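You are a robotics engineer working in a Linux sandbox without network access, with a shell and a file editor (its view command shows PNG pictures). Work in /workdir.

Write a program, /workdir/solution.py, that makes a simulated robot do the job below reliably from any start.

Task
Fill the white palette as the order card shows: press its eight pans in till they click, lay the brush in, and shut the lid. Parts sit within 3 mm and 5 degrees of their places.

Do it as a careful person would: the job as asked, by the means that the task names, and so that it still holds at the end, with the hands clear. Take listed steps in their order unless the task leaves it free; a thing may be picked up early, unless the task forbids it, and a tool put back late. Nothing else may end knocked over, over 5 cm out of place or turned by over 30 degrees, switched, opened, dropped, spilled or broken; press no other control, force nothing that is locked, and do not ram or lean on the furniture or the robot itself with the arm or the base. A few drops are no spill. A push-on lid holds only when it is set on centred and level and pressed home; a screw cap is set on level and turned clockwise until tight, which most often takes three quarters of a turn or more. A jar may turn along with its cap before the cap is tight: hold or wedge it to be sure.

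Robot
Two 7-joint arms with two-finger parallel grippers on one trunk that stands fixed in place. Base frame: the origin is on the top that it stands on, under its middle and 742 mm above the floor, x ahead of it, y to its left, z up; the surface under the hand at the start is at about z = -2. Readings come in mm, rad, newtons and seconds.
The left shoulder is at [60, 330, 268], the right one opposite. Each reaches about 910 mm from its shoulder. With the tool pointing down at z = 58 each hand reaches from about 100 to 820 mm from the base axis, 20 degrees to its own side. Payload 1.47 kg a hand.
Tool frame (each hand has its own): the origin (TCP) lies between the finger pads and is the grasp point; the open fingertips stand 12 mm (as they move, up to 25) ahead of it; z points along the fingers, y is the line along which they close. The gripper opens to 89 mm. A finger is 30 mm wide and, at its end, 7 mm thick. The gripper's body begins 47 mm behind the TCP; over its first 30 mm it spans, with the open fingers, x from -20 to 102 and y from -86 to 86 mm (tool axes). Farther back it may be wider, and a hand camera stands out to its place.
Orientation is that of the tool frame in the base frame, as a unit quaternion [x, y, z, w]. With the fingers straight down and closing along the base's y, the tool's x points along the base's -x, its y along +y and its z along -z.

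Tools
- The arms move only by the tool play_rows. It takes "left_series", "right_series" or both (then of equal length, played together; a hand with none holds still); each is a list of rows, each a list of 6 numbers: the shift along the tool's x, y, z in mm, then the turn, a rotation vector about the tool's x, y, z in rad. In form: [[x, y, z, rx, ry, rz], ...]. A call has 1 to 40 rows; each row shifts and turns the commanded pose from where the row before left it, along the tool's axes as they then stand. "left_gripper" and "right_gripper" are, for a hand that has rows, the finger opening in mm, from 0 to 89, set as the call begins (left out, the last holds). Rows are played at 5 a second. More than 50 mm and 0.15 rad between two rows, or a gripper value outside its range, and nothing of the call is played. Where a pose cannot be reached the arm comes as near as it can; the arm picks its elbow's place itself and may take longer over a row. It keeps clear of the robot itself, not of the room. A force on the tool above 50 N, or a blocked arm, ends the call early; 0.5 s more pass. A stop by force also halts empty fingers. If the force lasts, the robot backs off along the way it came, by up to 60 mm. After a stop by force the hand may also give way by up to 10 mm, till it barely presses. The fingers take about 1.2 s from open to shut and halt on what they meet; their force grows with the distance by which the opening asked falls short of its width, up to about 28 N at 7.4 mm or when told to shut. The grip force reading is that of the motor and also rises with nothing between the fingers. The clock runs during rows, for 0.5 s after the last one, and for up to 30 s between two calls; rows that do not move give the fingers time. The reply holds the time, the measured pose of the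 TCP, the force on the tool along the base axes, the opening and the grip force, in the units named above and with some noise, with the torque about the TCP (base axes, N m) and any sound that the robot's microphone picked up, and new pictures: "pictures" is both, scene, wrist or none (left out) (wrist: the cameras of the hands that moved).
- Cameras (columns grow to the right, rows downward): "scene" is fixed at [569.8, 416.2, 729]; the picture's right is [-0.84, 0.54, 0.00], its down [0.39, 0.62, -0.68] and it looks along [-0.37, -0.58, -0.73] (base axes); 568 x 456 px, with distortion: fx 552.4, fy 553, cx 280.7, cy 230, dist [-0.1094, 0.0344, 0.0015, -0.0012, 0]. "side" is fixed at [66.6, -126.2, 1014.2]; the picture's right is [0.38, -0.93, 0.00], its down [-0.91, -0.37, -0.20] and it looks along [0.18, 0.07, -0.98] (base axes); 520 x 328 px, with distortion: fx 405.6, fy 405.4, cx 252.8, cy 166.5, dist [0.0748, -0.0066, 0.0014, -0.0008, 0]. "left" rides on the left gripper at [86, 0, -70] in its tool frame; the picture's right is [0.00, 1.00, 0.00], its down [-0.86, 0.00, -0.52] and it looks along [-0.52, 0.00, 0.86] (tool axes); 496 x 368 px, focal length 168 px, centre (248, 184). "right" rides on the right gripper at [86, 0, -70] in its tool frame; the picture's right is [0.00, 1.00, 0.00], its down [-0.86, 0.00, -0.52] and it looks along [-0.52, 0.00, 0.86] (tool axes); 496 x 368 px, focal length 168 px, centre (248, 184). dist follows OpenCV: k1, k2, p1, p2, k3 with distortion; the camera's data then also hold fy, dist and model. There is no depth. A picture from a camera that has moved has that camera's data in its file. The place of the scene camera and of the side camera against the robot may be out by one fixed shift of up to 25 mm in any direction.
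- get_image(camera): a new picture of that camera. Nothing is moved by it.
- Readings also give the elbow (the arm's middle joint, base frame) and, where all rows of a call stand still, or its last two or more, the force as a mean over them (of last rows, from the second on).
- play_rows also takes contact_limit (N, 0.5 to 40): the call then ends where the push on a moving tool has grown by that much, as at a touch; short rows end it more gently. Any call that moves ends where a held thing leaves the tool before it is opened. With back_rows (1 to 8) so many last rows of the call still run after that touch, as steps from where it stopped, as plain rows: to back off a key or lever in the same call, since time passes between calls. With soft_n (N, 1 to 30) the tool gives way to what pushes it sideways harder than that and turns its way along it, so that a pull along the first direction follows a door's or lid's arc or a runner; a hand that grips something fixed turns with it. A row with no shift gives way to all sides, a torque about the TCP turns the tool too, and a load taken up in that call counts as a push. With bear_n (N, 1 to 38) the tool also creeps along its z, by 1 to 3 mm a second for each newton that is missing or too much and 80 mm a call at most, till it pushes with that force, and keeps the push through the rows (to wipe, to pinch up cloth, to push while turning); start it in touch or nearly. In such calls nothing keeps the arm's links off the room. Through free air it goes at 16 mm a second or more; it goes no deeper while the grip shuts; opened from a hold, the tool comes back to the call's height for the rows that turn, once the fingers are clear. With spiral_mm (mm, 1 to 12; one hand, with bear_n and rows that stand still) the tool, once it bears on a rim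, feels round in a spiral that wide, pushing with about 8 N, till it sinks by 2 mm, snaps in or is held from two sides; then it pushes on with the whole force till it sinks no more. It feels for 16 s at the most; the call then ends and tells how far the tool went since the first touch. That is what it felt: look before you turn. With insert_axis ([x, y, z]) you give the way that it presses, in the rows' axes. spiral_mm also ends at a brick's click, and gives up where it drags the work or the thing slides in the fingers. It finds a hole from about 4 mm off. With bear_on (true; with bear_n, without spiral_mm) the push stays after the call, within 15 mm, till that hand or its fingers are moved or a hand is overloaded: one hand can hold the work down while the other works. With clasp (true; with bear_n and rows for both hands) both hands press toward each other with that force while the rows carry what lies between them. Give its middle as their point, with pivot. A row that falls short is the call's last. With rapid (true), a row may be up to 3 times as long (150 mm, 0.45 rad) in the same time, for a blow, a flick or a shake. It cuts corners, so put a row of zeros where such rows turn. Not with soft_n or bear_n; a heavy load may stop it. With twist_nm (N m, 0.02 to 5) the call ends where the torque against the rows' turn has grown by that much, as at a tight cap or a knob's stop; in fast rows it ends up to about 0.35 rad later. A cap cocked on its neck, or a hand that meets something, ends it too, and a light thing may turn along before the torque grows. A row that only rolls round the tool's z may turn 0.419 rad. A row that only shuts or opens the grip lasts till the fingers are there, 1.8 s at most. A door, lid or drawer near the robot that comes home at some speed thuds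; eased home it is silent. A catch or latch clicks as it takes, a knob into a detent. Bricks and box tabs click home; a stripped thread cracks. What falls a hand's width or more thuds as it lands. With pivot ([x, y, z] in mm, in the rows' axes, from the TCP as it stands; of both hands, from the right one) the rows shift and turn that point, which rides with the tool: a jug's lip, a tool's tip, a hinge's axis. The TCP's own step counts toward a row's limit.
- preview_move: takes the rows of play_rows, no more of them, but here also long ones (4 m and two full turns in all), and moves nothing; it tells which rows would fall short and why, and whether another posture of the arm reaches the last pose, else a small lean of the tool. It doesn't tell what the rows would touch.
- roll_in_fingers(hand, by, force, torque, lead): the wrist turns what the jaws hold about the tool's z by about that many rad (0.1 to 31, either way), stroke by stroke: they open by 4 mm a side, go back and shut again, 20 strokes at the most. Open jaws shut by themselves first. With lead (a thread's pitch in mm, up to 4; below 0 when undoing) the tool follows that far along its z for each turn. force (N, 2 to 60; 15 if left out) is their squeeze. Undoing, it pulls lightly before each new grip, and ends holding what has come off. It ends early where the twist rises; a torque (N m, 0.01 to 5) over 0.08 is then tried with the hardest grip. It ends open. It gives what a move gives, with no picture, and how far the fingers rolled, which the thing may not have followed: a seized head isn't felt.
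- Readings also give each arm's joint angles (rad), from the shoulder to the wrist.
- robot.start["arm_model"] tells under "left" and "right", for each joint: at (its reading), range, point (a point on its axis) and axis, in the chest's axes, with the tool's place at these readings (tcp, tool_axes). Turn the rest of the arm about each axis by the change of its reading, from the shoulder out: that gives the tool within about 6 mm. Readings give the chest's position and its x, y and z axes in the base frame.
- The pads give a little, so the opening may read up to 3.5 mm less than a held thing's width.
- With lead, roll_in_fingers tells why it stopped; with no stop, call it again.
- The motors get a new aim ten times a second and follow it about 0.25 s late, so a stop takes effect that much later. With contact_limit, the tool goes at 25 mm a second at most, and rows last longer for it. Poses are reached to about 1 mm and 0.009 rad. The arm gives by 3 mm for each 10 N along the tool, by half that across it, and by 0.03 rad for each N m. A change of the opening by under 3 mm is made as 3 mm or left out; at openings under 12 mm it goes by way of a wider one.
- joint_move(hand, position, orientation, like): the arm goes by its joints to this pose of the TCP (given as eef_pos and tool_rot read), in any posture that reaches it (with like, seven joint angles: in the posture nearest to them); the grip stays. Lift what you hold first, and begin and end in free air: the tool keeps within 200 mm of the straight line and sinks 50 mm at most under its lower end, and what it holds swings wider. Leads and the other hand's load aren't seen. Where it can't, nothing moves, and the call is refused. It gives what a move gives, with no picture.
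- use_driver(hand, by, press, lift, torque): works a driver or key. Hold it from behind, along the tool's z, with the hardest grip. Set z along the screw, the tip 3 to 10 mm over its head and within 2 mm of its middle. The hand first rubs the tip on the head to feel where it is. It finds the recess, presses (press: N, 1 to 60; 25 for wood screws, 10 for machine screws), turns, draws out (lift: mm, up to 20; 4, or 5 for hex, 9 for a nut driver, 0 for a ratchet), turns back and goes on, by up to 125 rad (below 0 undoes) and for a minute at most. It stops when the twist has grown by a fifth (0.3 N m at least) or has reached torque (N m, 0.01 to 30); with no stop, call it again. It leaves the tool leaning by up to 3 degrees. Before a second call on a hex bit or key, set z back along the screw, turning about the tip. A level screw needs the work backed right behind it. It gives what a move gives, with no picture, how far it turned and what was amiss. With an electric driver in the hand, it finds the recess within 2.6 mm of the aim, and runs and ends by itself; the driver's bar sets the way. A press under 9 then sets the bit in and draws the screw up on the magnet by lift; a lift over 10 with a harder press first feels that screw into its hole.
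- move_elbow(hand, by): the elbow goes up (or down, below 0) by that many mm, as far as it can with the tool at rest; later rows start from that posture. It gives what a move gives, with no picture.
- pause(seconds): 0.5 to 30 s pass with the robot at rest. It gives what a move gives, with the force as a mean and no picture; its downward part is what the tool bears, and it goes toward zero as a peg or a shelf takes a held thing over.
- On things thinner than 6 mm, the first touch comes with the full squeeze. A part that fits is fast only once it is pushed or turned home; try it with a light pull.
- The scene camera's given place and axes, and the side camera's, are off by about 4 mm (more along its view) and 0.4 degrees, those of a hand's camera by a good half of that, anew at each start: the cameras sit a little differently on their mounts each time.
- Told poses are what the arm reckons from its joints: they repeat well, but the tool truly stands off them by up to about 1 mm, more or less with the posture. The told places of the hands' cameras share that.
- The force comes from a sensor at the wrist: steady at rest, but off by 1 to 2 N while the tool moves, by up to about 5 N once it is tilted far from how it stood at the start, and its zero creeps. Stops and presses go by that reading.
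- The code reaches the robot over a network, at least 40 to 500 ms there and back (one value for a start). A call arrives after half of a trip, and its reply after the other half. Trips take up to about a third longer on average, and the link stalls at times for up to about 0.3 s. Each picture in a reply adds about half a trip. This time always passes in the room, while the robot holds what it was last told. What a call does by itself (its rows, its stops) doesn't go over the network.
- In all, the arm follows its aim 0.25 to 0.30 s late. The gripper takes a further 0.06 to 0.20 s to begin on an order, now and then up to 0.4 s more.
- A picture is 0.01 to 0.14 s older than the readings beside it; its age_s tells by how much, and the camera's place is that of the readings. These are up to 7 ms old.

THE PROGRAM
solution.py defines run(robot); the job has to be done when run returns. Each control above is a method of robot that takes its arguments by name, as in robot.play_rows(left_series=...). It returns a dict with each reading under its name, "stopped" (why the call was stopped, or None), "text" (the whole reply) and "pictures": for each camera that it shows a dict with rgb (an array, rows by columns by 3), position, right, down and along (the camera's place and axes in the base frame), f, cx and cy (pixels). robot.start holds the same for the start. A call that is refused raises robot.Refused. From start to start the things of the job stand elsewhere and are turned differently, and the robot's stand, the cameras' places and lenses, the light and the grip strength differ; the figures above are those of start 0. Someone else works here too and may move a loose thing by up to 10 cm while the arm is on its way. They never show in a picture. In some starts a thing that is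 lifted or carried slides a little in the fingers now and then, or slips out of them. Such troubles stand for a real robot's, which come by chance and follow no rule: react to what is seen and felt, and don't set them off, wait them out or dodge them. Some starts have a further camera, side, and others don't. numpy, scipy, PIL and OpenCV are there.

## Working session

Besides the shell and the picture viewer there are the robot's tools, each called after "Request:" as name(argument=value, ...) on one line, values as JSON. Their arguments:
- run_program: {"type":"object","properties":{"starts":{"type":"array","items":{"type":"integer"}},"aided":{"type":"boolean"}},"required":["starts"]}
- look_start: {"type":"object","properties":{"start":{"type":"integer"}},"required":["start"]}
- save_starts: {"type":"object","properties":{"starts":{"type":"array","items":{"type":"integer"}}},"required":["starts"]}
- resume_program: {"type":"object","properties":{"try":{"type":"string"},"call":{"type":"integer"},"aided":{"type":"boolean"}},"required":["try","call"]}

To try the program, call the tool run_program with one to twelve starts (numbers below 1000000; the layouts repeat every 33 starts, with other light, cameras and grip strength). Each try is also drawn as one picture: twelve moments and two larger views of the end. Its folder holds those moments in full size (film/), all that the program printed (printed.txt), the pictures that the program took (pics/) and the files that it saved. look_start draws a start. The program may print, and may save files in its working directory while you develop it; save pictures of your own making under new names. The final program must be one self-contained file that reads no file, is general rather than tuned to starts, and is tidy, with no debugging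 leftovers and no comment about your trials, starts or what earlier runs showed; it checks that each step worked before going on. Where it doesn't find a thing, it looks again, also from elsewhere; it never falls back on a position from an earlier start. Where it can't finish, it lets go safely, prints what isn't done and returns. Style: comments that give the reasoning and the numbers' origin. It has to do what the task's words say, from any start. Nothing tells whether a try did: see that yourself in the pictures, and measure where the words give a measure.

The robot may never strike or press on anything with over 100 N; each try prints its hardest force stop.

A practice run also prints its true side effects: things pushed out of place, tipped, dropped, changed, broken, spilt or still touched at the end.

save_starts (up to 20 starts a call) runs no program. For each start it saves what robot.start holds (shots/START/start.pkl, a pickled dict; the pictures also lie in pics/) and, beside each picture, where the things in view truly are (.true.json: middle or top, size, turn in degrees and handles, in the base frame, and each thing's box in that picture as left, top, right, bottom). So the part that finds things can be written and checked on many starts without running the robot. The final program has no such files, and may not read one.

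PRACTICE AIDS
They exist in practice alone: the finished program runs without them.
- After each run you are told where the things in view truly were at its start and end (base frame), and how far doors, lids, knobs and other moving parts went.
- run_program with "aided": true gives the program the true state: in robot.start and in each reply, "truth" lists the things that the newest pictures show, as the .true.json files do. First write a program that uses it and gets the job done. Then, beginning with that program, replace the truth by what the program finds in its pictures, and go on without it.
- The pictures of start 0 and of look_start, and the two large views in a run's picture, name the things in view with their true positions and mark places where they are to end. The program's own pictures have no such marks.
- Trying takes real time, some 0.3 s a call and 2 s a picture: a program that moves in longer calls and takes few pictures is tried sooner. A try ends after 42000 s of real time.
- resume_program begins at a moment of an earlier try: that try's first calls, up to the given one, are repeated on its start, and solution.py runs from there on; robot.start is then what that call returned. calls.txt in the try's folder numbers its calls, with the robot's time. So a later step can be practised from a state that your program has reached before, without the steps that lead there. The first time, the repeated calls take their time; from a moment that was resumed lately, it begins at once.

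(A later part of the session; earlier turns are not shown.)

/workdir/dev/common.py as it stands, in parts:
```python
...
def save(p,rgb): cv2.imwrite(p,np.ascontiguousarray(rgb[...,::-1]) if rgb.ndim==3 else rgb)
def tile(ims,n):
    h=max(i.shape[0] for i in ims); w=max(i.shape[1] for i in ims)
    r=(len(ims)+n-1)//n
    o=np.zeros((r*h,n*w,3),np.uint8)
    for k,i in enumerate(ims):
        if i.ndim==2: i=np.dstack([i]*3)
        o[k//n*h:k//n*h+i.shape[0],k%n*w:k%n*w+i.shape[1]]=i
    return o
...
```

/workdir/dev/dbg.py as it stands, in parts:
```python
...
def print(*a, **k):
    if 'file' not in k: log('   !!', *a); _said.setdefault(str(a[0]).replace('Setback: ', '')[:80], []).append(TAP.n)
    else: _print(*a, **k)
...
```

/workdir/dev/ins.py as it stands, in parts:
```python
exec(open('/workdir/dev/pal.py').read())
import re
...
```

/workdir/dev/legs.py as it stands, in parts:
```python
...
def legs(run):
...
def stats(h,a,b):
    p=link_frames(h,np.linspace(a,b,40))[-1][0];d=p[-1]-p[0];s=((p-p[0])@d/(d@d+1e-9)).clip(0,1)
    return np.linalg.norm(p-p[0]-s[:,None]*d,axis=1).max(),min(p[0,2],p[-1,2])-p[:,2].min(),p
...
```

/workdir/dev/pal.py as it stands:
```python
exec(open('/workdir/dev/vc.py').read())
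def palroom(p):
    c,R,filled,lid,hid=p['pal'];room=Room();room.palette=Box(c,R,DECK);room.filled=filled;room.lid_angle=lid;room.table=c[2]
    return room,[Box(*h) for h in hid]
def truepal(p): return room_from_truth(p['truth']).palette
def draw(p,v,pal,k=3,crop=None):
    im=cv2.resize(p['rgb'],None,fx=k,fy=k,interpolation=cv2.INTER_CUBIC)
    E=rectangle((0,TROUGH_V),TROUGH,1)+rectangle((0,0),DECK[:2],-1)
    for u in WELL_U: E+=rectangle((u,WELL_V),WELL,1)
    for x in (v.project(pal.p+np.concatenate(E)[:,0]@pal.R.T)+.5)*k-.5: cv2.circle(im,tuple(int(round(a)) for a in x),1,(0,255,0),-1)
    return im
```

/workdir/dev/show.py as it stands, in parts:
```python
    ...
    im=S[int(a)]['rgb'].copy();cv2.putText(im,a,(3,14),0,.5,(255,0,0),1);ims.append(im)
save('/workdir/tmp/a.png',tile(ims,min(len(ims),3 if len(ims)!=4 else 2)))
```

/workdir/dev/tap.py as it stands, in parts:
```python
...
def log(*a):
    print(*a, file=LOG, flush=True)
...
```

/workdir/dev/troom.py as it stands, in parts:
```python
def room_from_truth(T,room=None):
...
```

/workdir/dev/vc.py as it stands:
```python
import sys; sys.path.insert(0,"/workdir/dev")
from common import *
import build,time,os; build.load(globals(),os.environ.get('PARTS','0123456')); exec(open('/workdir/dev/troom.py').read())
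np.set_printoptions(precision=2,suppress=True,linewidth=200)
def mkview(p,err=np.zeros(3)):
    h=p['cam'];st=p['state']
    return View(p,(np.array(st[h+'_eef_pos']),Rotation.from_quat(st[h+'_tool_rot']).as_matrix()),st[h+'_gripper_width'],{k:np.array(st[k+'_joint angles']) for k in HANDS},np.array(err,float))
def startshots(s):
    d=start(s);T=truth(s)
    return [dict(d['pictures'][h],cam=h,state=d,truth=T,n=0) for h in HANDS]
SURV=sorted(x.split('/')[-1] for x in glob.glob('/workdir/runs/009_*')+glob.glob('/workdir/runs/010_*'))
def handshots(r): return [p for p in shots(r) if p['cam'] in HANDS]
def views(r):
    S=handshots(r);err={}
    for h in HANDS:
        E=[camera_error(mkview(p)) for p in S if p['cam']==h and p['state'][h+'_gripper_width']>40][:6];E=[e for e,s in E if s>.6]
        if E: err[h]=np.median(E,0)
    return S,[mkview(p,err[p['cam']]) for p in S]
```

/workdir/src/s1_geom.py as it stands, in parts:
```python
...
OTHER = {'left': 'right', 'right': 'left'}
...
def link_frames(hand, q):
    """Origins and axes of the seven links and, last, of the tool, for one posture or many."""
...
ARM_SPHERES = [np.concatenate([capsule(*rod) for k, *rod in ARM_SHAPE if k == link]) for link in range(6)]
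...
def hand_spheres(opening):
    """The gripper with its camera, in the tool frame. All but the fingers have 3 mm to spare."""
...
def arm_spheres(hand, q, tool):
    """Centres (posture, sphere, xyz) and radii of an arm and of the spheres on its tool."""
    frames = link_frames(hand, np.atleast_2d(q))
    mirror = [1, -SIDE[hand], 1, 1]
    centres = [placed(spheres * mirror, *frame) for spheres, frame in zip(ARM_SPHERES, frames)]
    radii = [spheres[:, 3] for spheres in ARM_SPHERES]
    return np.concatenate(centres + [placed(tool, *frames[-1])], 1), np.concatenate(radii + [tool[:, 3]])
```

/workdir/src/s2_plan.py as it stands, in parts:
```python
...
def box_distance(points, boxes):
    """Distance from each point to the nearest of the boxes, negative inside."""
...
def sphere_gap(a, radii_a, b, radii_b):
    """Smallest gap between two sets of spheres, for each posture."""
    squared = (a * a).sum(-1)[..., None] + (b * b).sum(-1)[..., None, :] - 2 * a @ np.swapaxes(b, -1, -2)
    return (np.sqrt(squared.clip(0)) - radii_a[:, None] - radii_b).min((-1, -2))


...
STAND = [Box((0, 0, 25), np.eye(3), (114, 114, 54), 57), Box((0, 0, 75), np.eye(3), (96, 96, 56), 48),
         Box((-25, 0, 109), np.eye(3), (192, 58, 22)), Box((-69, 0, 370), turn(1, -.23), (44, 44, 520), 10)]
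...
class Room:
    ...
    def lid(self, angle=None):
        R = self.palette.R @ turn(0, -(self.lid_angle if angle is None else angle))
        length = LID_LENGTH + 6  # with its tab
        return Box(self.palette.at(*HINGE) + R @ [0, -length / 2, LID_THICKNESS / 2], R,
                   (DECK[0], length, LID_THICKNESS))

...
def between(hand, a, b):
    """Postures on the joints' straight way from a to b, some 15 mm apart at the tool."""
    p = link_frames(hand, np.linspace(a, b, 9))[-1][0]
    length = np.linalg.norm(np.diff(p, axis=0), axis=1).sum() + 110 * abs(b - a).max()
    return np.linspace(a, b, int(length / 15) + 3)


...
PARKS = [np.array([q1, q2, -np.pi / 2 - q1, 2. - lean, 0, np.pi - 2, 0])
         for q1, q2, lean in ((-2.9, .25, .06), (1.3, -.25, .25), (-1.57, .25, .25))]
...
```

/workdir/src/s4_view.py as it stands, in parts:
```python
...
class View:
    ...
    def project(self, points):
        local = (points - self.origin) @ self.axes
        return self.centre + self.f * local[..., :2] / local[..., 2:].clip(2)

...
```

Request:
run_program(starts=[38,49,53,55,61,40], aided=true)

```text
start 38: the program ran to its end; ended at 825 s after 424 calls; force stops 0; side effects: pal white is still touched; picture: runs/015_start38/film.png
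truly, at the start (base frame, mm): refill palette middle [196.0, -192.0, 3.0], turned 0.0 degrees; double brush middle [173.0, -385.0, 3.0], turned -172.0 degrees; white eyeshadow pan middle [295.0, -453.0, 2.0], turned 80.0 degrees; pink eyeshadow pan middle [228.0, 16.0, 2.0], turned 162.0 degrees; gold eyeshadow pan middle [31.0, -127.0, 2.0], turned 146.0 degrees; orange eyeshadow pan middle [133.0, -74.0, 2.0], turned -42.0 degrees; teal eyeshadow pan middle [304.0, -3.0, 2.0], turned -124.0 degrees; brown eyeshadow pan middle [361.0, -212.0, 2.0], turned 149.0 degrees; purple eyeshadow pan middle [240.0, -474.0, 2.0], turned -122.0 degrees; black eyeshadow pan middle [93.0, 22.0, 2.0], turned -114.0 degrees; order card middle [548.0, -143.0, 130.0], turned -78.0 degrees; refill palette lid middle [196.0, -111.0, 40.0], turned to 125.8 degrees (shut 0.0, open 135.0); blue eyeshadow pan middle [193.0, -40.0, 2.0], turned -79.0 degrees; carton of empty palettes middle [459.0, 314.0, 52.0], turned -82.0 degrees; brush stand middle [344.0, -530.0, 5.0], turned 12.0 degrees
truly, at the end (base frame, mm): refill palette middle [196.0, -193.0, 3.0], turned 0.0 degrees; double brush middle [173.0, -385.0, 3.0], turned -172.0 degrees; white eyeshadow pan middle [69.0, -815.0, 215.0], turned 93.0 degrees; pink eyeshadow pan middle [136.0, -216.0, 6.0], turned -180.0 degrees; gold eyeshadow pan middle [160.0, -215.0, 6.0], turned -180.0 degrees; orange eyeshadow pan middle [184.0, -215.0, 6.0], turned -180.0 degrees; teal eyeshadow pan middle [208.0, -215.0, 6.0], turned -180.0 degrees; brown eyeshadow pan middle [232.0, -215.0, 6.0], turned 0.0 degrees; purple eyeshadow pan middle [256.0, -215.0, 6.0], turned 0.0 degrees; black eyeshadow pan middle [280.0, -215.0, 6.0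], turned -180.0 degrees
truly, parts that move: refill palette lid turns from 0 (shut) to 135 (open) degrees: 125.8 at the start, 99.7 to 127.7 on the way, 105 at the end
the right arm refuses its way [311, 388, 407]; the right arm finds no free way [329]; the right arm falls short [354]; stopped in row 37 (right hand): the held thing left the tool; the commanded pose [358]; stopped in row 30 (right hand): the held thing left the tool; the commanded pose [374]; Not done: the white pan, the brush, the lid [412];
time 824.6 cpu 68

start 49: the program ran to its end; ended at 1383 s after 646 calls; force stops 0; side effects: none; picture: runs/015_start49/film.png
truly, at the start (base frame, mm): refill palette middle [425.0, -105.0, 4.0], turned -85.0 degrees; double brush middle [164.0, -215.0, 4.0], turned 167.0 degrees; white eyeshadow pan middle [101.0, 26.0, 3.0], turned -153.0 degrees; pink eyeshadow pan middle [228.0, -16.0, 3.0], turned 57.0 degrees; gold eyeshadow pan middle [201.0, 269.0, 3.0], turned 21.0 degrees; orange eyeshadow pan middle [308.0, -35.0, 3.0], turned 59.0 degrees; teal eyeshadow pan middle [107.0, 182.0, 3.0], turned -81.0 degrees; brown eyeshadow pan middle [331.0, -470.0, 3.0], turned -153.0 degrees; purple eyeshadow pan middle [205.0, -284.0, 3.0], turned 3.0 degrees; black eyeshadow pan middle [260.0, 57.0, 3.0], turned -78.0 degrees; order card middle [594.0, 28.0, 131.0], turned -74.0 degrees; refill palette lid middle [505.0, -99.0, 41.0], turned to 125.8 degrees (shut 0.0, open 135.0); green eyeshadow pan middle [329.0, -291.0, 3.0], turned -79.0 degrees; blue eyeshadow pan middle [196.0, 93.0, 3.0], turned -82.0 degrees; carton of empty palettes middle [480.0, 433.0, 53.0], turned -85.0 degrees; brush stand middle [322.0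, -403.0, 5.0], turned 9.0 degrees
truly, at the end (base frame, mm): refill palette middle [424.0, -105.0, 4.0], turned -85.0 degrees; double brush middle [164.0, -215.0, 4.0], turned 167.0 degrees; white eyeshadow pan middle [395.0, -23.0, 7.0], turned -85.0 degrees; pink eyeshadow pan middle [397.0, -47.0, 7.0], turned 95.0 degrees; gold eyeshadow pan middle [399.0, -71.0, 7.0], turned 95.0 degrees; orange eyeshadow pan middle [401.0, -95.0, 7.0], turned 95.0 degrees; teal eyeshadow pan middle [403.0, -119.0, 7.0], turned -85.0 degrees; brown eyeshadow pan middle [405.0, -142.0, 7.0], turned -85.0 degrees; purple eyeshadow pan middle [297.0, -247.0, 8.0], turned -38.0 degrees; black eyeshadow pan middle [409.0, -190.0, 7.0], turned -85.0 degrees; blotter cup middle [106.0, 899.0, 43.0], turned -61.0 degrees; carton of blotters middle [413.0, 787.0, 48.0], turned -90.0 degrees
truly, parts that move: refill palette lid turns from 0 (shut) to 135 (open) degrees: 125.8 at the start, 125.8 to 131.9 on the way, 131.9 at the end
stopped (left hand): the held thing left the tool; the commanded pose is now the [178]; the purple one isn't to be found [236, 298, 369, 438, '..6']; Not done: the purple pan, the brush, the lid [644];
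time 1382.4 cpu 80

start 53: the program ran to its end; ended at 753 s after 395 calls; force stops 3, the hardest at 243 N; side effects: pal stock0 was pushed out of place; picture: runs/015_start53/film.png
truly, at the start (base frame, mm): refill palette middle [205.0, 140.0, 5.0], turned 95.0 degrees; double brush middle [256.0, -227.0, 5.0], turned -143.0 degrees; white eyeshadow pan middle [60.0, 67.0, 4.0], turned -95.0 degrees; pink eyeshadow pan middle [177.0, 455.0, 4.0], turned 140.0 degrees; gold eyeshadow pan middle [214.0, 367.0, 4.0], turned -39.0 degrees; orange eyeshadow pan middle [387.0, 260.0, 4.0], turned 146.0 degrees; teal eyeshadow pan middle [329.0, 525.0, 4.0], turned -55.0 degrees; brown eyeshadow pan middle [346.0, 32.0, 4.0], turned 111.0 degrees; purple eyeshadow pan middle [101.0, 122.0, 4.0], turned -174.0 degrees; black eyeshadow pan middle [-21.0, 391.0, 4.0], turned -27.0 degrees; order card middle [574.0, 165.0, 132.0], turned -87.0 degrees; carton of brushes middle [548.0, -192.0, 44.0], turned -72.0 degrees; green eyeshadow pan middle [268.0, -4.0, 4.0], turned -81.0 degrees; carton of empty palettes middle [449.0, 713.0, 54.0], turned -87.0 degrees; brush stand middle [257.0, -116.0, 6.0], turned 7.0 degrees; blue eyeshadow pan middle [151.0, 385.0, 4.0], turned -84.0 degrees
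truly, at the end (base frame, mm): refill palette middle [205.0, 139.0, 5.0], turned 95.0 degrees; double brush middle [256.0, -227.0, 5.0], turned -143.0 degrees; white eyeshadow pan middle [235.0, 57.0, 8.0], turned 95.0 degrees; pink eyeshadow pan middle [233.0, 81.0, 8.0], turned 95.0 degrees; gold eyeshadow pan middle [230.0, 105.0, 8.0], turned -85.0 degrees; orange eyeshadow pan middle [228.0, 129.0, 8.0], turned 95.0 degrees; teal eyeshadow pan middle [226.0, 153.0, 8.0], turned 95.0 degrees; brown eyeshadow pan middle [224.0, 177.0, 8.0], turned 95.0 degrees; purple eyeshadow pan middle [222.0, 201.0, 8.0], turned 95.0 degrees; black eyeshadow pan middle [-21.0, 391.0, 4.0], turned -27.0 degrees; blotter cup middle [94.0, 1194.0, 44.0], turned -63.0 degrees
truly, parts that move: refill palette lid turns from 0 (shut) to 135 (open) degrees: 125.8 at the start, 100.3 to 126.5 on the way, 101.6 at the end
stopped in row 34 (left hand): the force on the tool passed its limit at 58 N (t [116]; stopped in row 14 (left hand): the force on the tool passed its limit at 243 N ( [126]; stopped in row 19 (left hand): the force on the tool passed its limit at 50 N (t [134]; stopped (right hand): the held thing left the tool; the commanded pose is now th [215]; the left arm falls short [356, 361, 367, 375, '..5']; the left arm refuses its way [371, 381]; Not done: the black pan, the brush, the lid [382];
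time 753.0 cpu 73

start 55: the program ran to its end; ended at 838 s after 435 calls; force stops 0; side effects: none; picture: runs/015_start55/film.png
truly, at the start (base frame, mm): refill palette middle [314.0, 142.0, 4.0], turned 97.0 degrees; double brush middle [400.0, -119.0, 4.0], turned 169.0 degrees; white eyeshadow pan middle [67.0, -123.0, 3.0], turned -55.0 degrees; pink eyeshadow pan middle [169.0, 404.0, 3.0], turned 90.0 degrees; gold eyeshadow pan middle [326.0, 491.0, 3.0], turned 118.0 degrees; orange eyeshadow pan middle [192.0, 13.0, 3.0], turned -26.0 degrees; teal eyeshadow pan middle [194.0, 230.0, 3.0], turned -67.0 degrees; brown eyeshadow pan middle [148.0, 298.0, 3.0], turned 157.0 degrees; purple eyeshadow pan middle [124.0, 44.0, 3.0], turned -19.0 degrees; black eyeshadow pan middle [219.0, 174.0, 3.0], turned -146.0 degrees; order card middle [538.0, 186.0, 130.0], turned -90.0 degrees; carton of empty palettes middle [530.0, 646.0, 53.0], turned -94.0 degrees; green eyeshadow pan middle [260.0, -43.0, 3.0], turned -88.0 degrees; refill palette lid middle [234.0, 132.0, 41.0], turned to 125.8 degrees (shut 0.0, open 135.0); carton of brushes middle [514.0, -264.0, 43.0], turned -79.0 degrees; blue eyeshadow pan middle [193.0, 358.0, 3.0], turned -91.0 degrees
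truly, at the end (base frame, mm): refill palette middle [314.0, 143.0, 4.0], turned 97.0 degrees; double brush middle [292.0, 144.0, 8.0], turned 97.0 degrees; white eyeshadow pan middle [347.0, 63.0, 7.0], turned 97.0 degrees; pink eyeshadow pan middle [344.0, 87.0, 7.0], turned 97.0 degrees; gold eyeshadow pan middle [341.0, 110.0, 7.0], turned 97.0 degrees; orange eyeshadow pan middle [338.0, 134.0, 7.0], turned -83.0 degrees; teal eyeshadow pan middle [335.0, 158.0, 7.0], turned 97.0 degrees; brown eyeshadow pan middle [332.0, 182.0, 7.0], turned -83.0 degrees; purple eyeshadow pan middle [329.0, 206.0, 7.0], turned 97.0 degrees; black eyeshadow pan middle [326.0, 229.0, 7.0], turned 97.0 degrees; blotter cup middle [238.0, 1167.0, 43.0], turned -70.0 degrees
truly, parts that move: refill palette lid turns from 0 (shut) to 135 (open) degrees: 125.8 at the start, -0 to 132.9 on the way, -0 at the end
the palette isn't where it was [321, 330]; The palette is filled and shut. [435];
time 838.2 cpu 56

start 61: the program ran to its end; ended at 707 s after 399 calls; force stops 0; side effects: none; picture: runs/015_start61/film.png
truly, at the start (base frame, mm): refill palette middle [355.0, 116.0, -3.0], turned 177.0 degrees; double brush middle [226.0, -3.0, 0.0], turned 6.0 degrees; white eyeshadow pan middle [46.0, -171.0, -4.0], turned -116.0 degrees; pink eyeshadow pan middle [175.0, 175.0, -4.0], turned 43.0 degrees; gold eyeshadow pan middle [427.0, 227.0, -4.0], turned -22.0 degrees; orange eyeshadow pan middle [173.0, 58.0, -4.0], turned 79.0 degrees; teal eyeshadow pan middle [326.0, 258.0, -4.0], turned -32.0 degrees; brown eyeshadow pan middle [288.0, -304.0, -4.0], turned 82.0 degrees; purple eyeshadow pan middle [296.0, 6.0, -4.0], turned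 -146.0 degrees; black eyeshadow pan middle [188.0, 419.0, -4.0], turned -49.0 degrees; refill palette lid middle [351.0, 36.0, 34.0], turned to 125.8 degrees (shut 0.0, open 135.0); order card middle [618.0, 56.0, 124.0], turned -100.0 degrees; green eyeshadow pan middle [252.0, -181.0, -4.0], turned -97.0 degrees; blue eyeshadow pan middle [244.0, 225.0, -4.0], turned -100.0 degrees; brush stand middle [210.0, -286.0, -2.0], turned -9.0 degrees; carton of brushes middle [470.0, -438.0, 36.0], turned -88.0 degrees
truly, at the end (base frame, mm): refill palette middle [355.0, 117.0, -3.0], turned 177.0 degrees; double brush middle [355.0, 95.0, 1.0], turned 177.0 degrees; white eyeshadow pan middle [440.0, 135.0, 0.0], turned 177.0 degrees; pink eyeshadow pan middle [416.0, 136.0, 0.0], turned 177.0 degrees; gold eyeshadow pan middle [392.0, 137.0, 0.0], turned -3.0 degrees; orange eyeshadow pan middle [368.0, 139.0, 0.0], turned 177.0 degrees; teal eyeshadow pan middle [344.0, 140.0, 0.0], turned -3.0 degrees; brown eyeshadow pan middle [320.0, 141.0, 0.0], turned 177.0 degrees; purple eyeshadow pan middle [296.0, 142.0, 0.0], turned 177.0 degrees; black eyeshadow pan middle [272.0, 144.0, 0.0], turned 177.0 degrees
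truly, parts that move: refill palette lid turns from 0 (shut) to 135 (open) degrees: 125.8 at the start, 6.2 to 131 on the way, 6.2 at the end
the palette isn't where it was [359, 367, 375, 388]; the way down is no longer free [391, 396, 397]; Not done: the lid [399];
time 706.7 cpu 40

start 40: the program ran to its end; ended at 751 s after 393 calls; force stops 0; side effects: none; picture: runs/015_start40/film.png
truly, at the start (base frame, mm): refill palette middle [132.0, -156.0, -1.0], turned -67.0 degrees; double brush middle [343.0, -298.0, -1.0], turned -96.0 degrees; white eyeshadow pan middle [393.0, -320.0, -2.0], turned -4.0 degrees; pink eyeshadow pan middle [118.0, 147.0, -2.0], turned 48.0 degrees; gold eyeshadow pan middle [182.0, 303.0, -2.0], turned 129.0 degrees; orange eyeshadow pan middle [271.0, -30.0, -2.0], turned 135.0 degrees; teal eyeshadow pan middle [324.0, -136.0, -2.0], turned 146.0 degrees; brown eyeshadow pan middle [242.0, 132.0, -2.0], turned -113.0 degrees; purple eyeshadow pan middle [383.0, -75.0, -2.0], turned -81.0 degrees; black eyeshadow pan middle [299.0, 57.0, -2.0], turned -23.0 degrees; order card middle [547.0, -125.0, 126.0], turned -94.0 degrees; green eyeshadow pan middle [289.0, -313.0, -2.0], turned -86.0 degrees; brush stand middle [267.0, -424.0, 0.0], turned 2.0 degrees; carton of brushes middle [550.0, -526.0, 38.0], turned -77.0 degrees; refill palette lid middle [206.0, -124.0, 36.0], turned to 125.8 degrees (shut 0.0, open 135.0); blue eyeshadow pan middle [208.0, 84.0, -2.0], turned -89.0 degrees
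truly, at the end (base frame, mm): refill palette middle [133.0, -157.0, -1.0], turned -67.0 degrees; double brush middle [343.0, -298.0, -1.0], turned -96.0 degrees; white eyeshadow pan middle [79.0, -89.0, 2.0], turned 113.0 degrees; pink eyeshadow pan middle [88.0, -111.0, 2.0], turned 113.0 degrees; gold eyeshadow pan middle [98.0, -133.0, 2.0], turned 113.0 degrees; orange eyeshadow pan middle [107.0, -155.0, 2.0], turned 113.0 degrees; teal eyeshadow pan middle [117.0, -177.0, 2.0], turned -67.0 degrees; brown eyeshadow pan middle [126.0, -199.0, 2.0], turned -67.0 degrees; purple eyeshadow pan middle [136.0, -221.0, 2.0], turned 113.0 degrees; black eyeshadow pan middle [145.0, -243.0, 3.0], turned 114.0 degrees
truly, parts that move: refill palette lid turns from 0 (shut) to 135 (open) degrees: 125.8 at the start, 100.2 to 130.7 on the way, 130.7 at the end
the right arm refuses its way [284, 372, 377, 378]; the palette isn't where it was [309]; the right arm falls short [365]; Not done: the black pan, the brush, the lid [383];
time 751.1 cpu 52
```

```bash
cd /workdir && cat > dev/refs.py <<'E'
__name__='x';exec(open('/workdir/dev/legs.py').read())
def parts(room,h,Q,op,T):
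    c,r=arm_spheres(h,Q,hand_spheres(op));ends=np.cumsum([len(s) for s in ARM_SPHERES]);o={}
    o['self']=sphere_gap(c[:,ends[3]+3:],r[ends[3]+3:],c[:,:ends[1]],r[:ends[1]]).min()
    c,r=c[:,ends[0]:],r[ends[0]:]
    o['other']=sphere_gap(c,r,*arm_spheres(OTHER[h],PARKS[0],hand_spheres(89))).min()
    o['stand']=(box_distance(c,STAND)-r).min();o['table']=(c[...,2]-r).min()-room.table;o['lid']=(box_distance(c,[room.lid()])-r).min();o['fixed']=(box_distance(c,room.fixed)-r).min()
    return o
if len(sys.argv)>1:
  ok=[]
  for r in sorted(x.split('/')[-1] for x in glob.glob('/workdir/runs/%s*'%sys.argv[1])):
    S=handshots(r);seen=set()
    for n,h,a,b,k,t in legs(r):
        T={**S[-1]['truth'],**([p for p in S if p['n']<=n] or S)[-1]['truth']};room=room_from_truth(T)
        dev,sink,p=stats(h,a,b);o=parts(room,h,between(h,a,b),34,T)
        if k=='ok': ok.append(list(o.values()))
        elif tuple(b) not in seen: seen.add(tuple(b));print(r[9:],n,h[0],p[0].round(),p[-1].round(),'q3 %.1f %.1f q4 %.2f %.2f dq7 %.1f'%(a[2],b[2],a[3],b[3],b[6]-a[6]),{k:round(v) for k,v in o.items() if v<45})
  print(list(o),np.sort(ok,0)[:6].round().T.tolist())
E
python dev/refs.py 015; grep -E '^(116|126|134) ' runs/015_start53/log.txt | cut -c1-330
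```

```text
38 306 r [ 293. -457.   65.] [ 445. -182.  327.] q3 -0.0 -0.3 q4 2.96 2.80 dq7 0.5 {'table': 42}
38 310 r [ 446. -183.  328.] [ 106. -217.  250.] q3 -0.1 -0.5 q4 2.82 2.65 dq7 0.5 {'self': 19}
38 310 r [ 446. -183.  328.] [327. -32.  64.] q3 -0.1 0.0 q4 2.82 2.50 dq7 -4.6 {'table': 41, 'lid': 34}
38 344 r [321. -35.  65.] [230.  46. 184.] q3 -0.1 -0.1 q4 2.71 2.66 dq7 -0.1 {'table': 41, 'lid': 8}
38 356 r [ 142. -213.  187.] [355.  87. 219.] q3 0.1 0.0 q4 2.61 2.44 dq7 1.4 {}
38 370 r [263. 112.  65.] [219. 153. 402.] q3 0.0 -0.2 q4 2.17 2.41 dq7 -0.5 {'table': 42, 'fixed': 40}
38 372 r [221. 152. 402.] [ 107. -214.  251.] q3 0.4 -0.5 q4 2.24 2.64 dq7 0.2 {'self': 21}
38 385 r [167.  33.  66.] [179. 130. 303.] q3 0.0 -0.1 q4 2.40 2.54 dq7 0.8 {'table': 41}
38 387 r [179. 129. 304.] [ 101. -215.  251.] q3 0.3 -0.2 q4 2.48 2.66 dq7 1.0 {'self': 12}
38 387 r [179. 129. 304.] [176. 137.  63.] q3 0.3 -0.0 q4 2.48 2.41 dq7 1.6 {'table': 38}
38 404 r [180. 141.  66.] [205. 123. 327.] q3 0.1 -0.1 q4 2.40 2.53 dq7 -0.3 {'table': 41}
38 406 r [205. 122. 325.] [ 101. -216.  250.] q3 -0.1 -0.2 q4 2.53 2.66 dq7 -0.3 {'self': 12}
40 96 l [195. 289.  58.] [287. 284.  60.] q3 0.3 -0.1 q4 3.02 2.79 dq7 -5.5 {'self': 27, 'table': 33}
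40 281 r [296.  57.  60.] [339.  75. 385.] q3 0.0 -0.2 q4 2.30 2.48 dq7 0.7 {'table': 43}
40 283 r [339.  73. 388.] [ 146. -246.  247.] q3 -0.4 -0.5 q4 2.47 2.66 dq7 0.8 {'self': 15}
40 283 r [339.  73. 388.] [349.  92.  60.] q3 -0.4 0.0 q4 2.47 2.07 dq7 1.1 {'table': 42}
40 300 r [337.  83.  62.] [387.  38. 217.] q3 -0.0 -0.0 q4 2.35 2.50 dq7 -0.4 {'table': 42}
40 311 r [ 135. -210.  180.] [379.  18. 197.] q3 -0.0 0.2 q4 2.63 2.55 dq7 -1.1 {'self': 40, 'lid': 44}
40 351 r [367.  28. 193.] [ 131. -206.  176.] q3 -0.1 -0.1 q4 2.55 2.63 dq7 1.2 {}
40 371 r [ 146. -244.   97.] [ 144. -243.   72.] q3 -0.8 -0.9 q4 3.00 3.04 dq7 0.1 {'self': 8}
40 374 r [357. -41. 416.] [ 145. -245.   74.] q3 -0.4 -0.0 q4 2.99 2.98 dq7 -0.3 {'self': 2, 'stand': 44}
40 376 r [185. -83. 162.] [ 145. -246.   74.] q3 -0.6 -0.1 q4 2.92 2.98 dq7 2.8 {'self': 1, 'stand': 43, 'lid': 39}
49 211 r [ 357. -392.  193.] [ -24. -477.  116.] q3 0.4 0.7 q4 2.64 3.12 dq7 -0.4 {'self': 28}
49 481 r [  63. -818.  237.] [ -17. -484.  118.] q3 1.2 0.5 q4 1.94 3.13 dq7 2.6 {'self': 9}
53 110 l [306. 508. 242.] [183. 715.  41.] q3 -2.4 -1.2 q4 2.74 2.71 dq7 0.6 {'table': 9}
53 112 l [184. 716.  42.] [177. 559. 233.] q3 -1.4 -0.0 q4 2.51 2.67 dq7 -0.2 {'table': 3, 'fixed': 35}
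53 114 l [176. 557. 230.] [362. 130.  64.] q3 -2.1 0.1 q4 2.35 2.05 dq7 -2.1 {'table': -9, 'fixed': -102}
53 118 l [440. 660. 188.] [536. 675. 144.] q3 -1.7 -0.8 q4 2.08 2.19 dq7 -1.0 {'fixed': -1}
53 120 l [537. 676. 148.] [463. 408. 213.] q3 -1.5 -0.0 q4 1.81 2.28 dq7 -2.3 {'fixed': 1}
53 124 l [463. 407. 212.] [371. 122.  65.] q3 -1.5 -0.1 q4 1.76 2.08 dq7 -2.4 {'table': 27, 'fixed': -102}
53 128 l [574. 346. 265.] [642. 416. 257.] q3 -1.5 -0.8 q4 1.68 2.27 dq7 -1.1 {'fixed': -22}
53 130 l [645. 410. 259.] [340. 327. 125.] q3 -1.4 -0.0 q4 2.08 2.84 dq7 -1.8 {'fixed': -21}
53 132 l [340. 329. 125.] [378.  48.  63.] q3 -1.7 -0.1 q4 2.42 1.92 dq7 -2.4 {'table': 23, 'fixed': -82}
53 136 l [494. 232. 131.] [251. 176.  94.] q3 -1.6 -0.0 q4 2.31 2.99 dq7 -0.5 {'table': 43, 'fixed': -8}
53 370 l [ -2. 433.  83.] [-10. 417.  63.] q3 -0.5 -0.6 q4 2.99 3.05 dq7 -0.0 {'self': 26, 'stand': 19, 'table': 36}
53 375 l [ -5. 424.  57.] [ -5. 426.  58.] q3 0.9 0.9 q4 2.94 2.95 dq7 -0.0 {'self': 32, 'stand': 25, 'table': 31}
53 380 l [ -6. 424.  57.] [-10. 417.  63.] q3 0.9 -0.6 q4 2.95 3.05 dq7 -2.8 {'self': 27, 'stand': 20, 'table': 31}
['self', 'other', 'stand', 'table', 'lid', 'fixed'] [[8.0, 8.0, 10.0, 10.0, 15.0, 15.0], [35.0, 35.0, 38.0, 38.0, 38.0, 40.0], [3.0, 6.0, 7.0, 7.0, 9.0, 10.0], [10.0, 10.0, 28.0, 29.0, 30.0, 30.0], [-7.0, -2.0, -2.0, 1.0, 1.0, 4.0], [-58.0, -46.0, -45.0, -34.0, -21.0, -18.0]]
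116 251.0 et_pan/fetch/lay_aside/approach/travel/swing l [436.4, 660.4, 87.0] F [-2.2, -0.7, 0.9] w 20.3 stops so far: 1, the hardest at 58 N stopped in row 34 (left hand): the force on the tool passed its limit at 58 N (the readings are from after the stop); the commanded pose is now the measured one [ 0.48  0.85 -1.43  2.28 -1
126 275.9 recover/lay_aside/approach/travel/swing l [589.1, 345.3, 165.8] F [-0.2, 0.2, -1.7] w 19.9 stops so far: 2, the hardest at 243 N stopped in row 14 (left hand): the force on the tool passed its limit at 243 N (the readings are from after the stop); the commanded pose is now the measured one [ 0.76  0.74 -1.3   1.83 -1.9
134 299.6 recover/lay_aside/approach/travel/swing l [528.3, 236.6, 75.6] F [-1.5, -0.2, 2.7] w 19.9 stops so far: 3, the hardest at 243 N stopped in row 19 (left hand): the force on the tool passed its limit at 50 N (the readings are from after the stop); the commanded pose is now the measured one [ 1.24  0.51 -1.18  2.27 -2.   
```

```bash
cd /workdir && cat > tmp/a.py <<'E'
__name__='x';exec(open('/workdir/dev/legs.py').read())
for r in sorted(x.split('/')[-1] for x in glob.glob('/workdir/runs/01[35]*')):
    W={int(m[1]):float(m[2]) for m in re.finditer(r'(?m)^(\d+) .* w ([\d.]+)',open(f'/workdir/runs/{r}/log.txt').read())};seen=set()
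    L=legs(r);ref={n for n,h,a,b,k,t in L if k!='ok'}
    for n,h,a,b,k,t in L:
        if r[:3]=='013' and k!='ok' or k=='ok' and ({n-2,n-3,n-4}&ref): continue
        R=link_frames(h,np.linspace(a,b,30))[-1][1];tilt=np.degrees(np.arccos(-R[:,2,2].clip(-1,1)))
        if (k!='ok' and not(r[9:]=='53' and 112<n<140) or tilt.max()>50) and tuple(b) not in seen:
            seen.add(tuple(b));print(r[2]+r[9:],n,k[:3],'w',W.get(n) if n in W else W.get(n-1),'tilt',tilt[0].round(),tilt.max().round(),tilt[-1].round(),a[3:6].round(1),b[3:6].round(1),*([a,b] if tilt.max()<30 else []))
E
python tmp/a.py
```

```text
538 306 REF w 34.1 tilt 0.0 64.0 64.0 [ 3.  -0.   0.6] [ 2.8  1.4 -0.5]
538 310 REF w 34.1 tilt 64.0 65.0 0.0 [ 2.8  1.3 -0.4] [ 2.6  2.7 -1.5]
538 310 REF w 34.1 tilt 64.0 64.0 0.0 [ 2.8  1.3 -0.4] [ 2.5 -0.   0.6]
538 344 REF w 34.1 tilt 15.0 43.0 42.0 [ 2.7 -0.4  0.2] [ 2.7 -1.7 -0.4]
538 356 REF w 34.1 tilt 15.0 47.0 46.0 [ 2.6 -3.  -1.1] [ 2.4 -1.5 -0.1]
538 370 REF w 34.1 tilt 0.0 68.0 68.0 [ 2.2 -0.   0.7] [ 2.4  1.3 -0.4]
538 372 REF w 34.1 tilt 68.0 68.0 1.0 [ 2.2  2.2 -0.1] [ 2.6  2.7 -1.5]
538 385 REF w 34.1 tilt 15.0 57.0 57.0 [2.4 0.2 0.8] [ 2.5  1.5 -0.3]
538 387 REF w 34.1 tilt 57.0 57.0 14.0 [ 2.5  1.8 -0.2] [ 2.7  2.8 -1.4]
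538 387 REF w 34.1 tilt 57.0 57.0 14.0 [ 2.5  1.8 -0.2] [2.4 0.2 0.3]
538 404 REF w 34.1 tilt 14.0 62.0 62.0 [2.4 0.1 0.3] [ 2.5  1.4 -0.6]
538 406 REF w 34.1 tilt 61.0 61.0 14.0 [ 2.5  1.4 -0.6] [ 2.7  2.8 -1.4]
540 96 REF w 34.1 tilt 26.0 26.0 26.0 [3. 0. 1.] [2.8 0.3 0.9] [ 0.23 -0.49  0.33  3.02  0.    1.02  2.79] [ 0.07 -0.19 -0.1   2.79  0.33  0.92 -2.71]
540 281 REF w 34.3 tilt 0.0 67.0 67.0 [ 2.3 -0.   0.6] [ 2.5  1.3 -0.4]
540 283 REF w 34.3 tilt 67.0 67.0 0.0 [ 2.5  1.4 -0.5] [ 2.7  2.7 -1.5]
540 283 REF w 34.3 tilt 67.0 68.0 0.0 [ 2.5  1.4 -0.5] [ 2.1 -0.   0.7]
540 300 REF w 34.1 tilt 14.0 48.0 48.0 [ 2.3 -0.1  0.3] [ 2.5  1.4 -0.4]
540 311 REF w 34.1 tilt 14.0 44.0 43.0 [ 2.6  3.  -1.1] [ 2.6  1.5 -0.1]
540 351 REF w 34.1 tilt 43.0 43.0 14.0 [ 2.6  1.5 -0.1] [ 2.6  3.  -1.1]
540 370 ok w 0.0 tilt 1.0 55.0 55.0 [3.  0.  0.9] [ 3.   1.2 -0.1]
540 371 ok w 0.0 tilt 55.0 55.0 0.0 [ 3.   1.2 -0.1] [ 3.   2.4 -1. ]
540 371 REF w 0.0 tilt 0.0 0.0 0.0 [ 3.   2.4 -1. ] [ 3.   2.3 -0.9] [ 2.1  -0.9  -0.79  3.    2.42 -1.   -1.58] [ 2.16 -0.84 -0.88  3.04  2.33 -0.9  -1.5 ]
540 374 REF w 0.0 tilt 91.0 91.0 14.0 [ 3.  -0.2 -0.8] [ 3.  -2.8 -0.6]
540 376 REF w 0.0 tilt 42.0 42.0 14.0 [ 2.9 -2.3 -0.5] [ 3.  -2.8 -0.6]
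549 211 REF w 0.0 tilt 5.0 5.0 1.0 [2.6 0.3 1.1] [3.1 0.7 1.4] [-0.68 -0.59  0.38  2.64  0.34  1.09  2.28] [-2.64 -1.38  0.7   3.12  0.69  1.39  1.86]
549 481 REF w 25.6 tilt 14.0 15.0 0.0 [1.9 0.  1.2] [3.1 0.5 1.2] [-2.84  0.21  1.25  1.94  0.05  1.15 -0.04] [-2.4  -1.24  0.47  3.13  0.47  1.25  2.52]
553 110 REF w 19.9 tilt 35.0 36.0 24.0 [ 2.7 -1.8 -1.4] [ 2.7 -0.9 -0.1]
553 112 REF w 19.9 tilt 24.0 28.0 0.0 [ 2.5 -1.6 -0.6] [ 2.7 -0.   1.2] [-0.03  0.75 -1.43  2.51 -1.58 -0.57  0.06] [-1.1  -0.78 -0.    2.67 -0.    1.25 -0.12]
553 120 REF w 19.9 tilt 42.0 51.0 0.0 [ 1.8 -1.9 -0.7] [ 2.3 -0.   1. ]
553 128 REF w 19.9 tilt 26.0 56.0 52.0 [ 1.7 -2.1 -1.2] [ 2.3 -1.  -0.2]
553 130 REF w 19.9 tilt 52.0 52.0 0.0 [ 2.1 -1.6 -0.5] [ 2.8 -0.   0.8]
553 370 REF w 33.6 tilt 35.0 36.0 36.0 [ 3.  -0.5  1.4] [ 3.  -0.6  1.3]
553 375 REF w 33.6 tilt 46.0 46.0 46.0 [ 2.9 -0.1  1.1] [ 3.  -0.1  1.1]
553 380 REF w 33.6 tilt 46.0 46.0 35.0 [ 3.  -0.1  1.1] [ 3.  -0.6  1.3]
```

```bash
cd /workdir && grep -h -B2 'left the tool' runs/01[35]*/log.txt | grep -E '^[0-9].*left the tool' | sed -E 's/ F .*//' | awk '{print $1,$3,$5,$6,$7}' | sed 's/[a-z_\/]*approach\///'; cat > tmp/a.py <<'E'
exec(open('/workdir/dev/pal.py').read())
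ims=[]
for r,n,lo,hi,k in (('015_start49','purple',178,700,12),('013_start38','brown',95,172,6)):
    S,V=views(r);L=[]
    for p,v in zip(S,V):
        if lo<p['n']<hi and n+' eyeshadow pan' in p['seen']:
            c=np.array(p['truth'][n+' eyeshadow pan']['centre']);x=v.project(c)
            if 30<x[0]<466 and 30<x[1]<250: L.append((np.linalg.norm(v.origin-c),p['n'],cv2.resize(cv2.getRectSubPix(p['rgb'],(64,64),tuple(x.tolist())),None,fx=3,fy=3,interpolation=cv2.INTER_CUBIC)))
    for d,m,im in sorted(L,key=lambda l:l[0])[:k]: cv2.putText(im,'%d d%d'%(m,d),(3,14),0,.5,(255,0,0),1);ims.append(im)
save('tmp/a.png',tile(ims,6))
E
python tmp/a.py
```

```text
92 travel/swing [196.0, -109.0, 138.3]
633 travel/swing [299.1, -179.2, 73.1]
75 travel/swing [92.7, 83.9, 83.8]
648 travel/swing [335.6, -16.1, 57.1]
358 travel/swing [325.9, 84.7, 219.4]
374 travel/swing [132.9, -104.0, 297.5]
178 travel/swing [322.4, -231.8, 70.6]
215 travel/swing [241.7, 297.6, 83.0]
```

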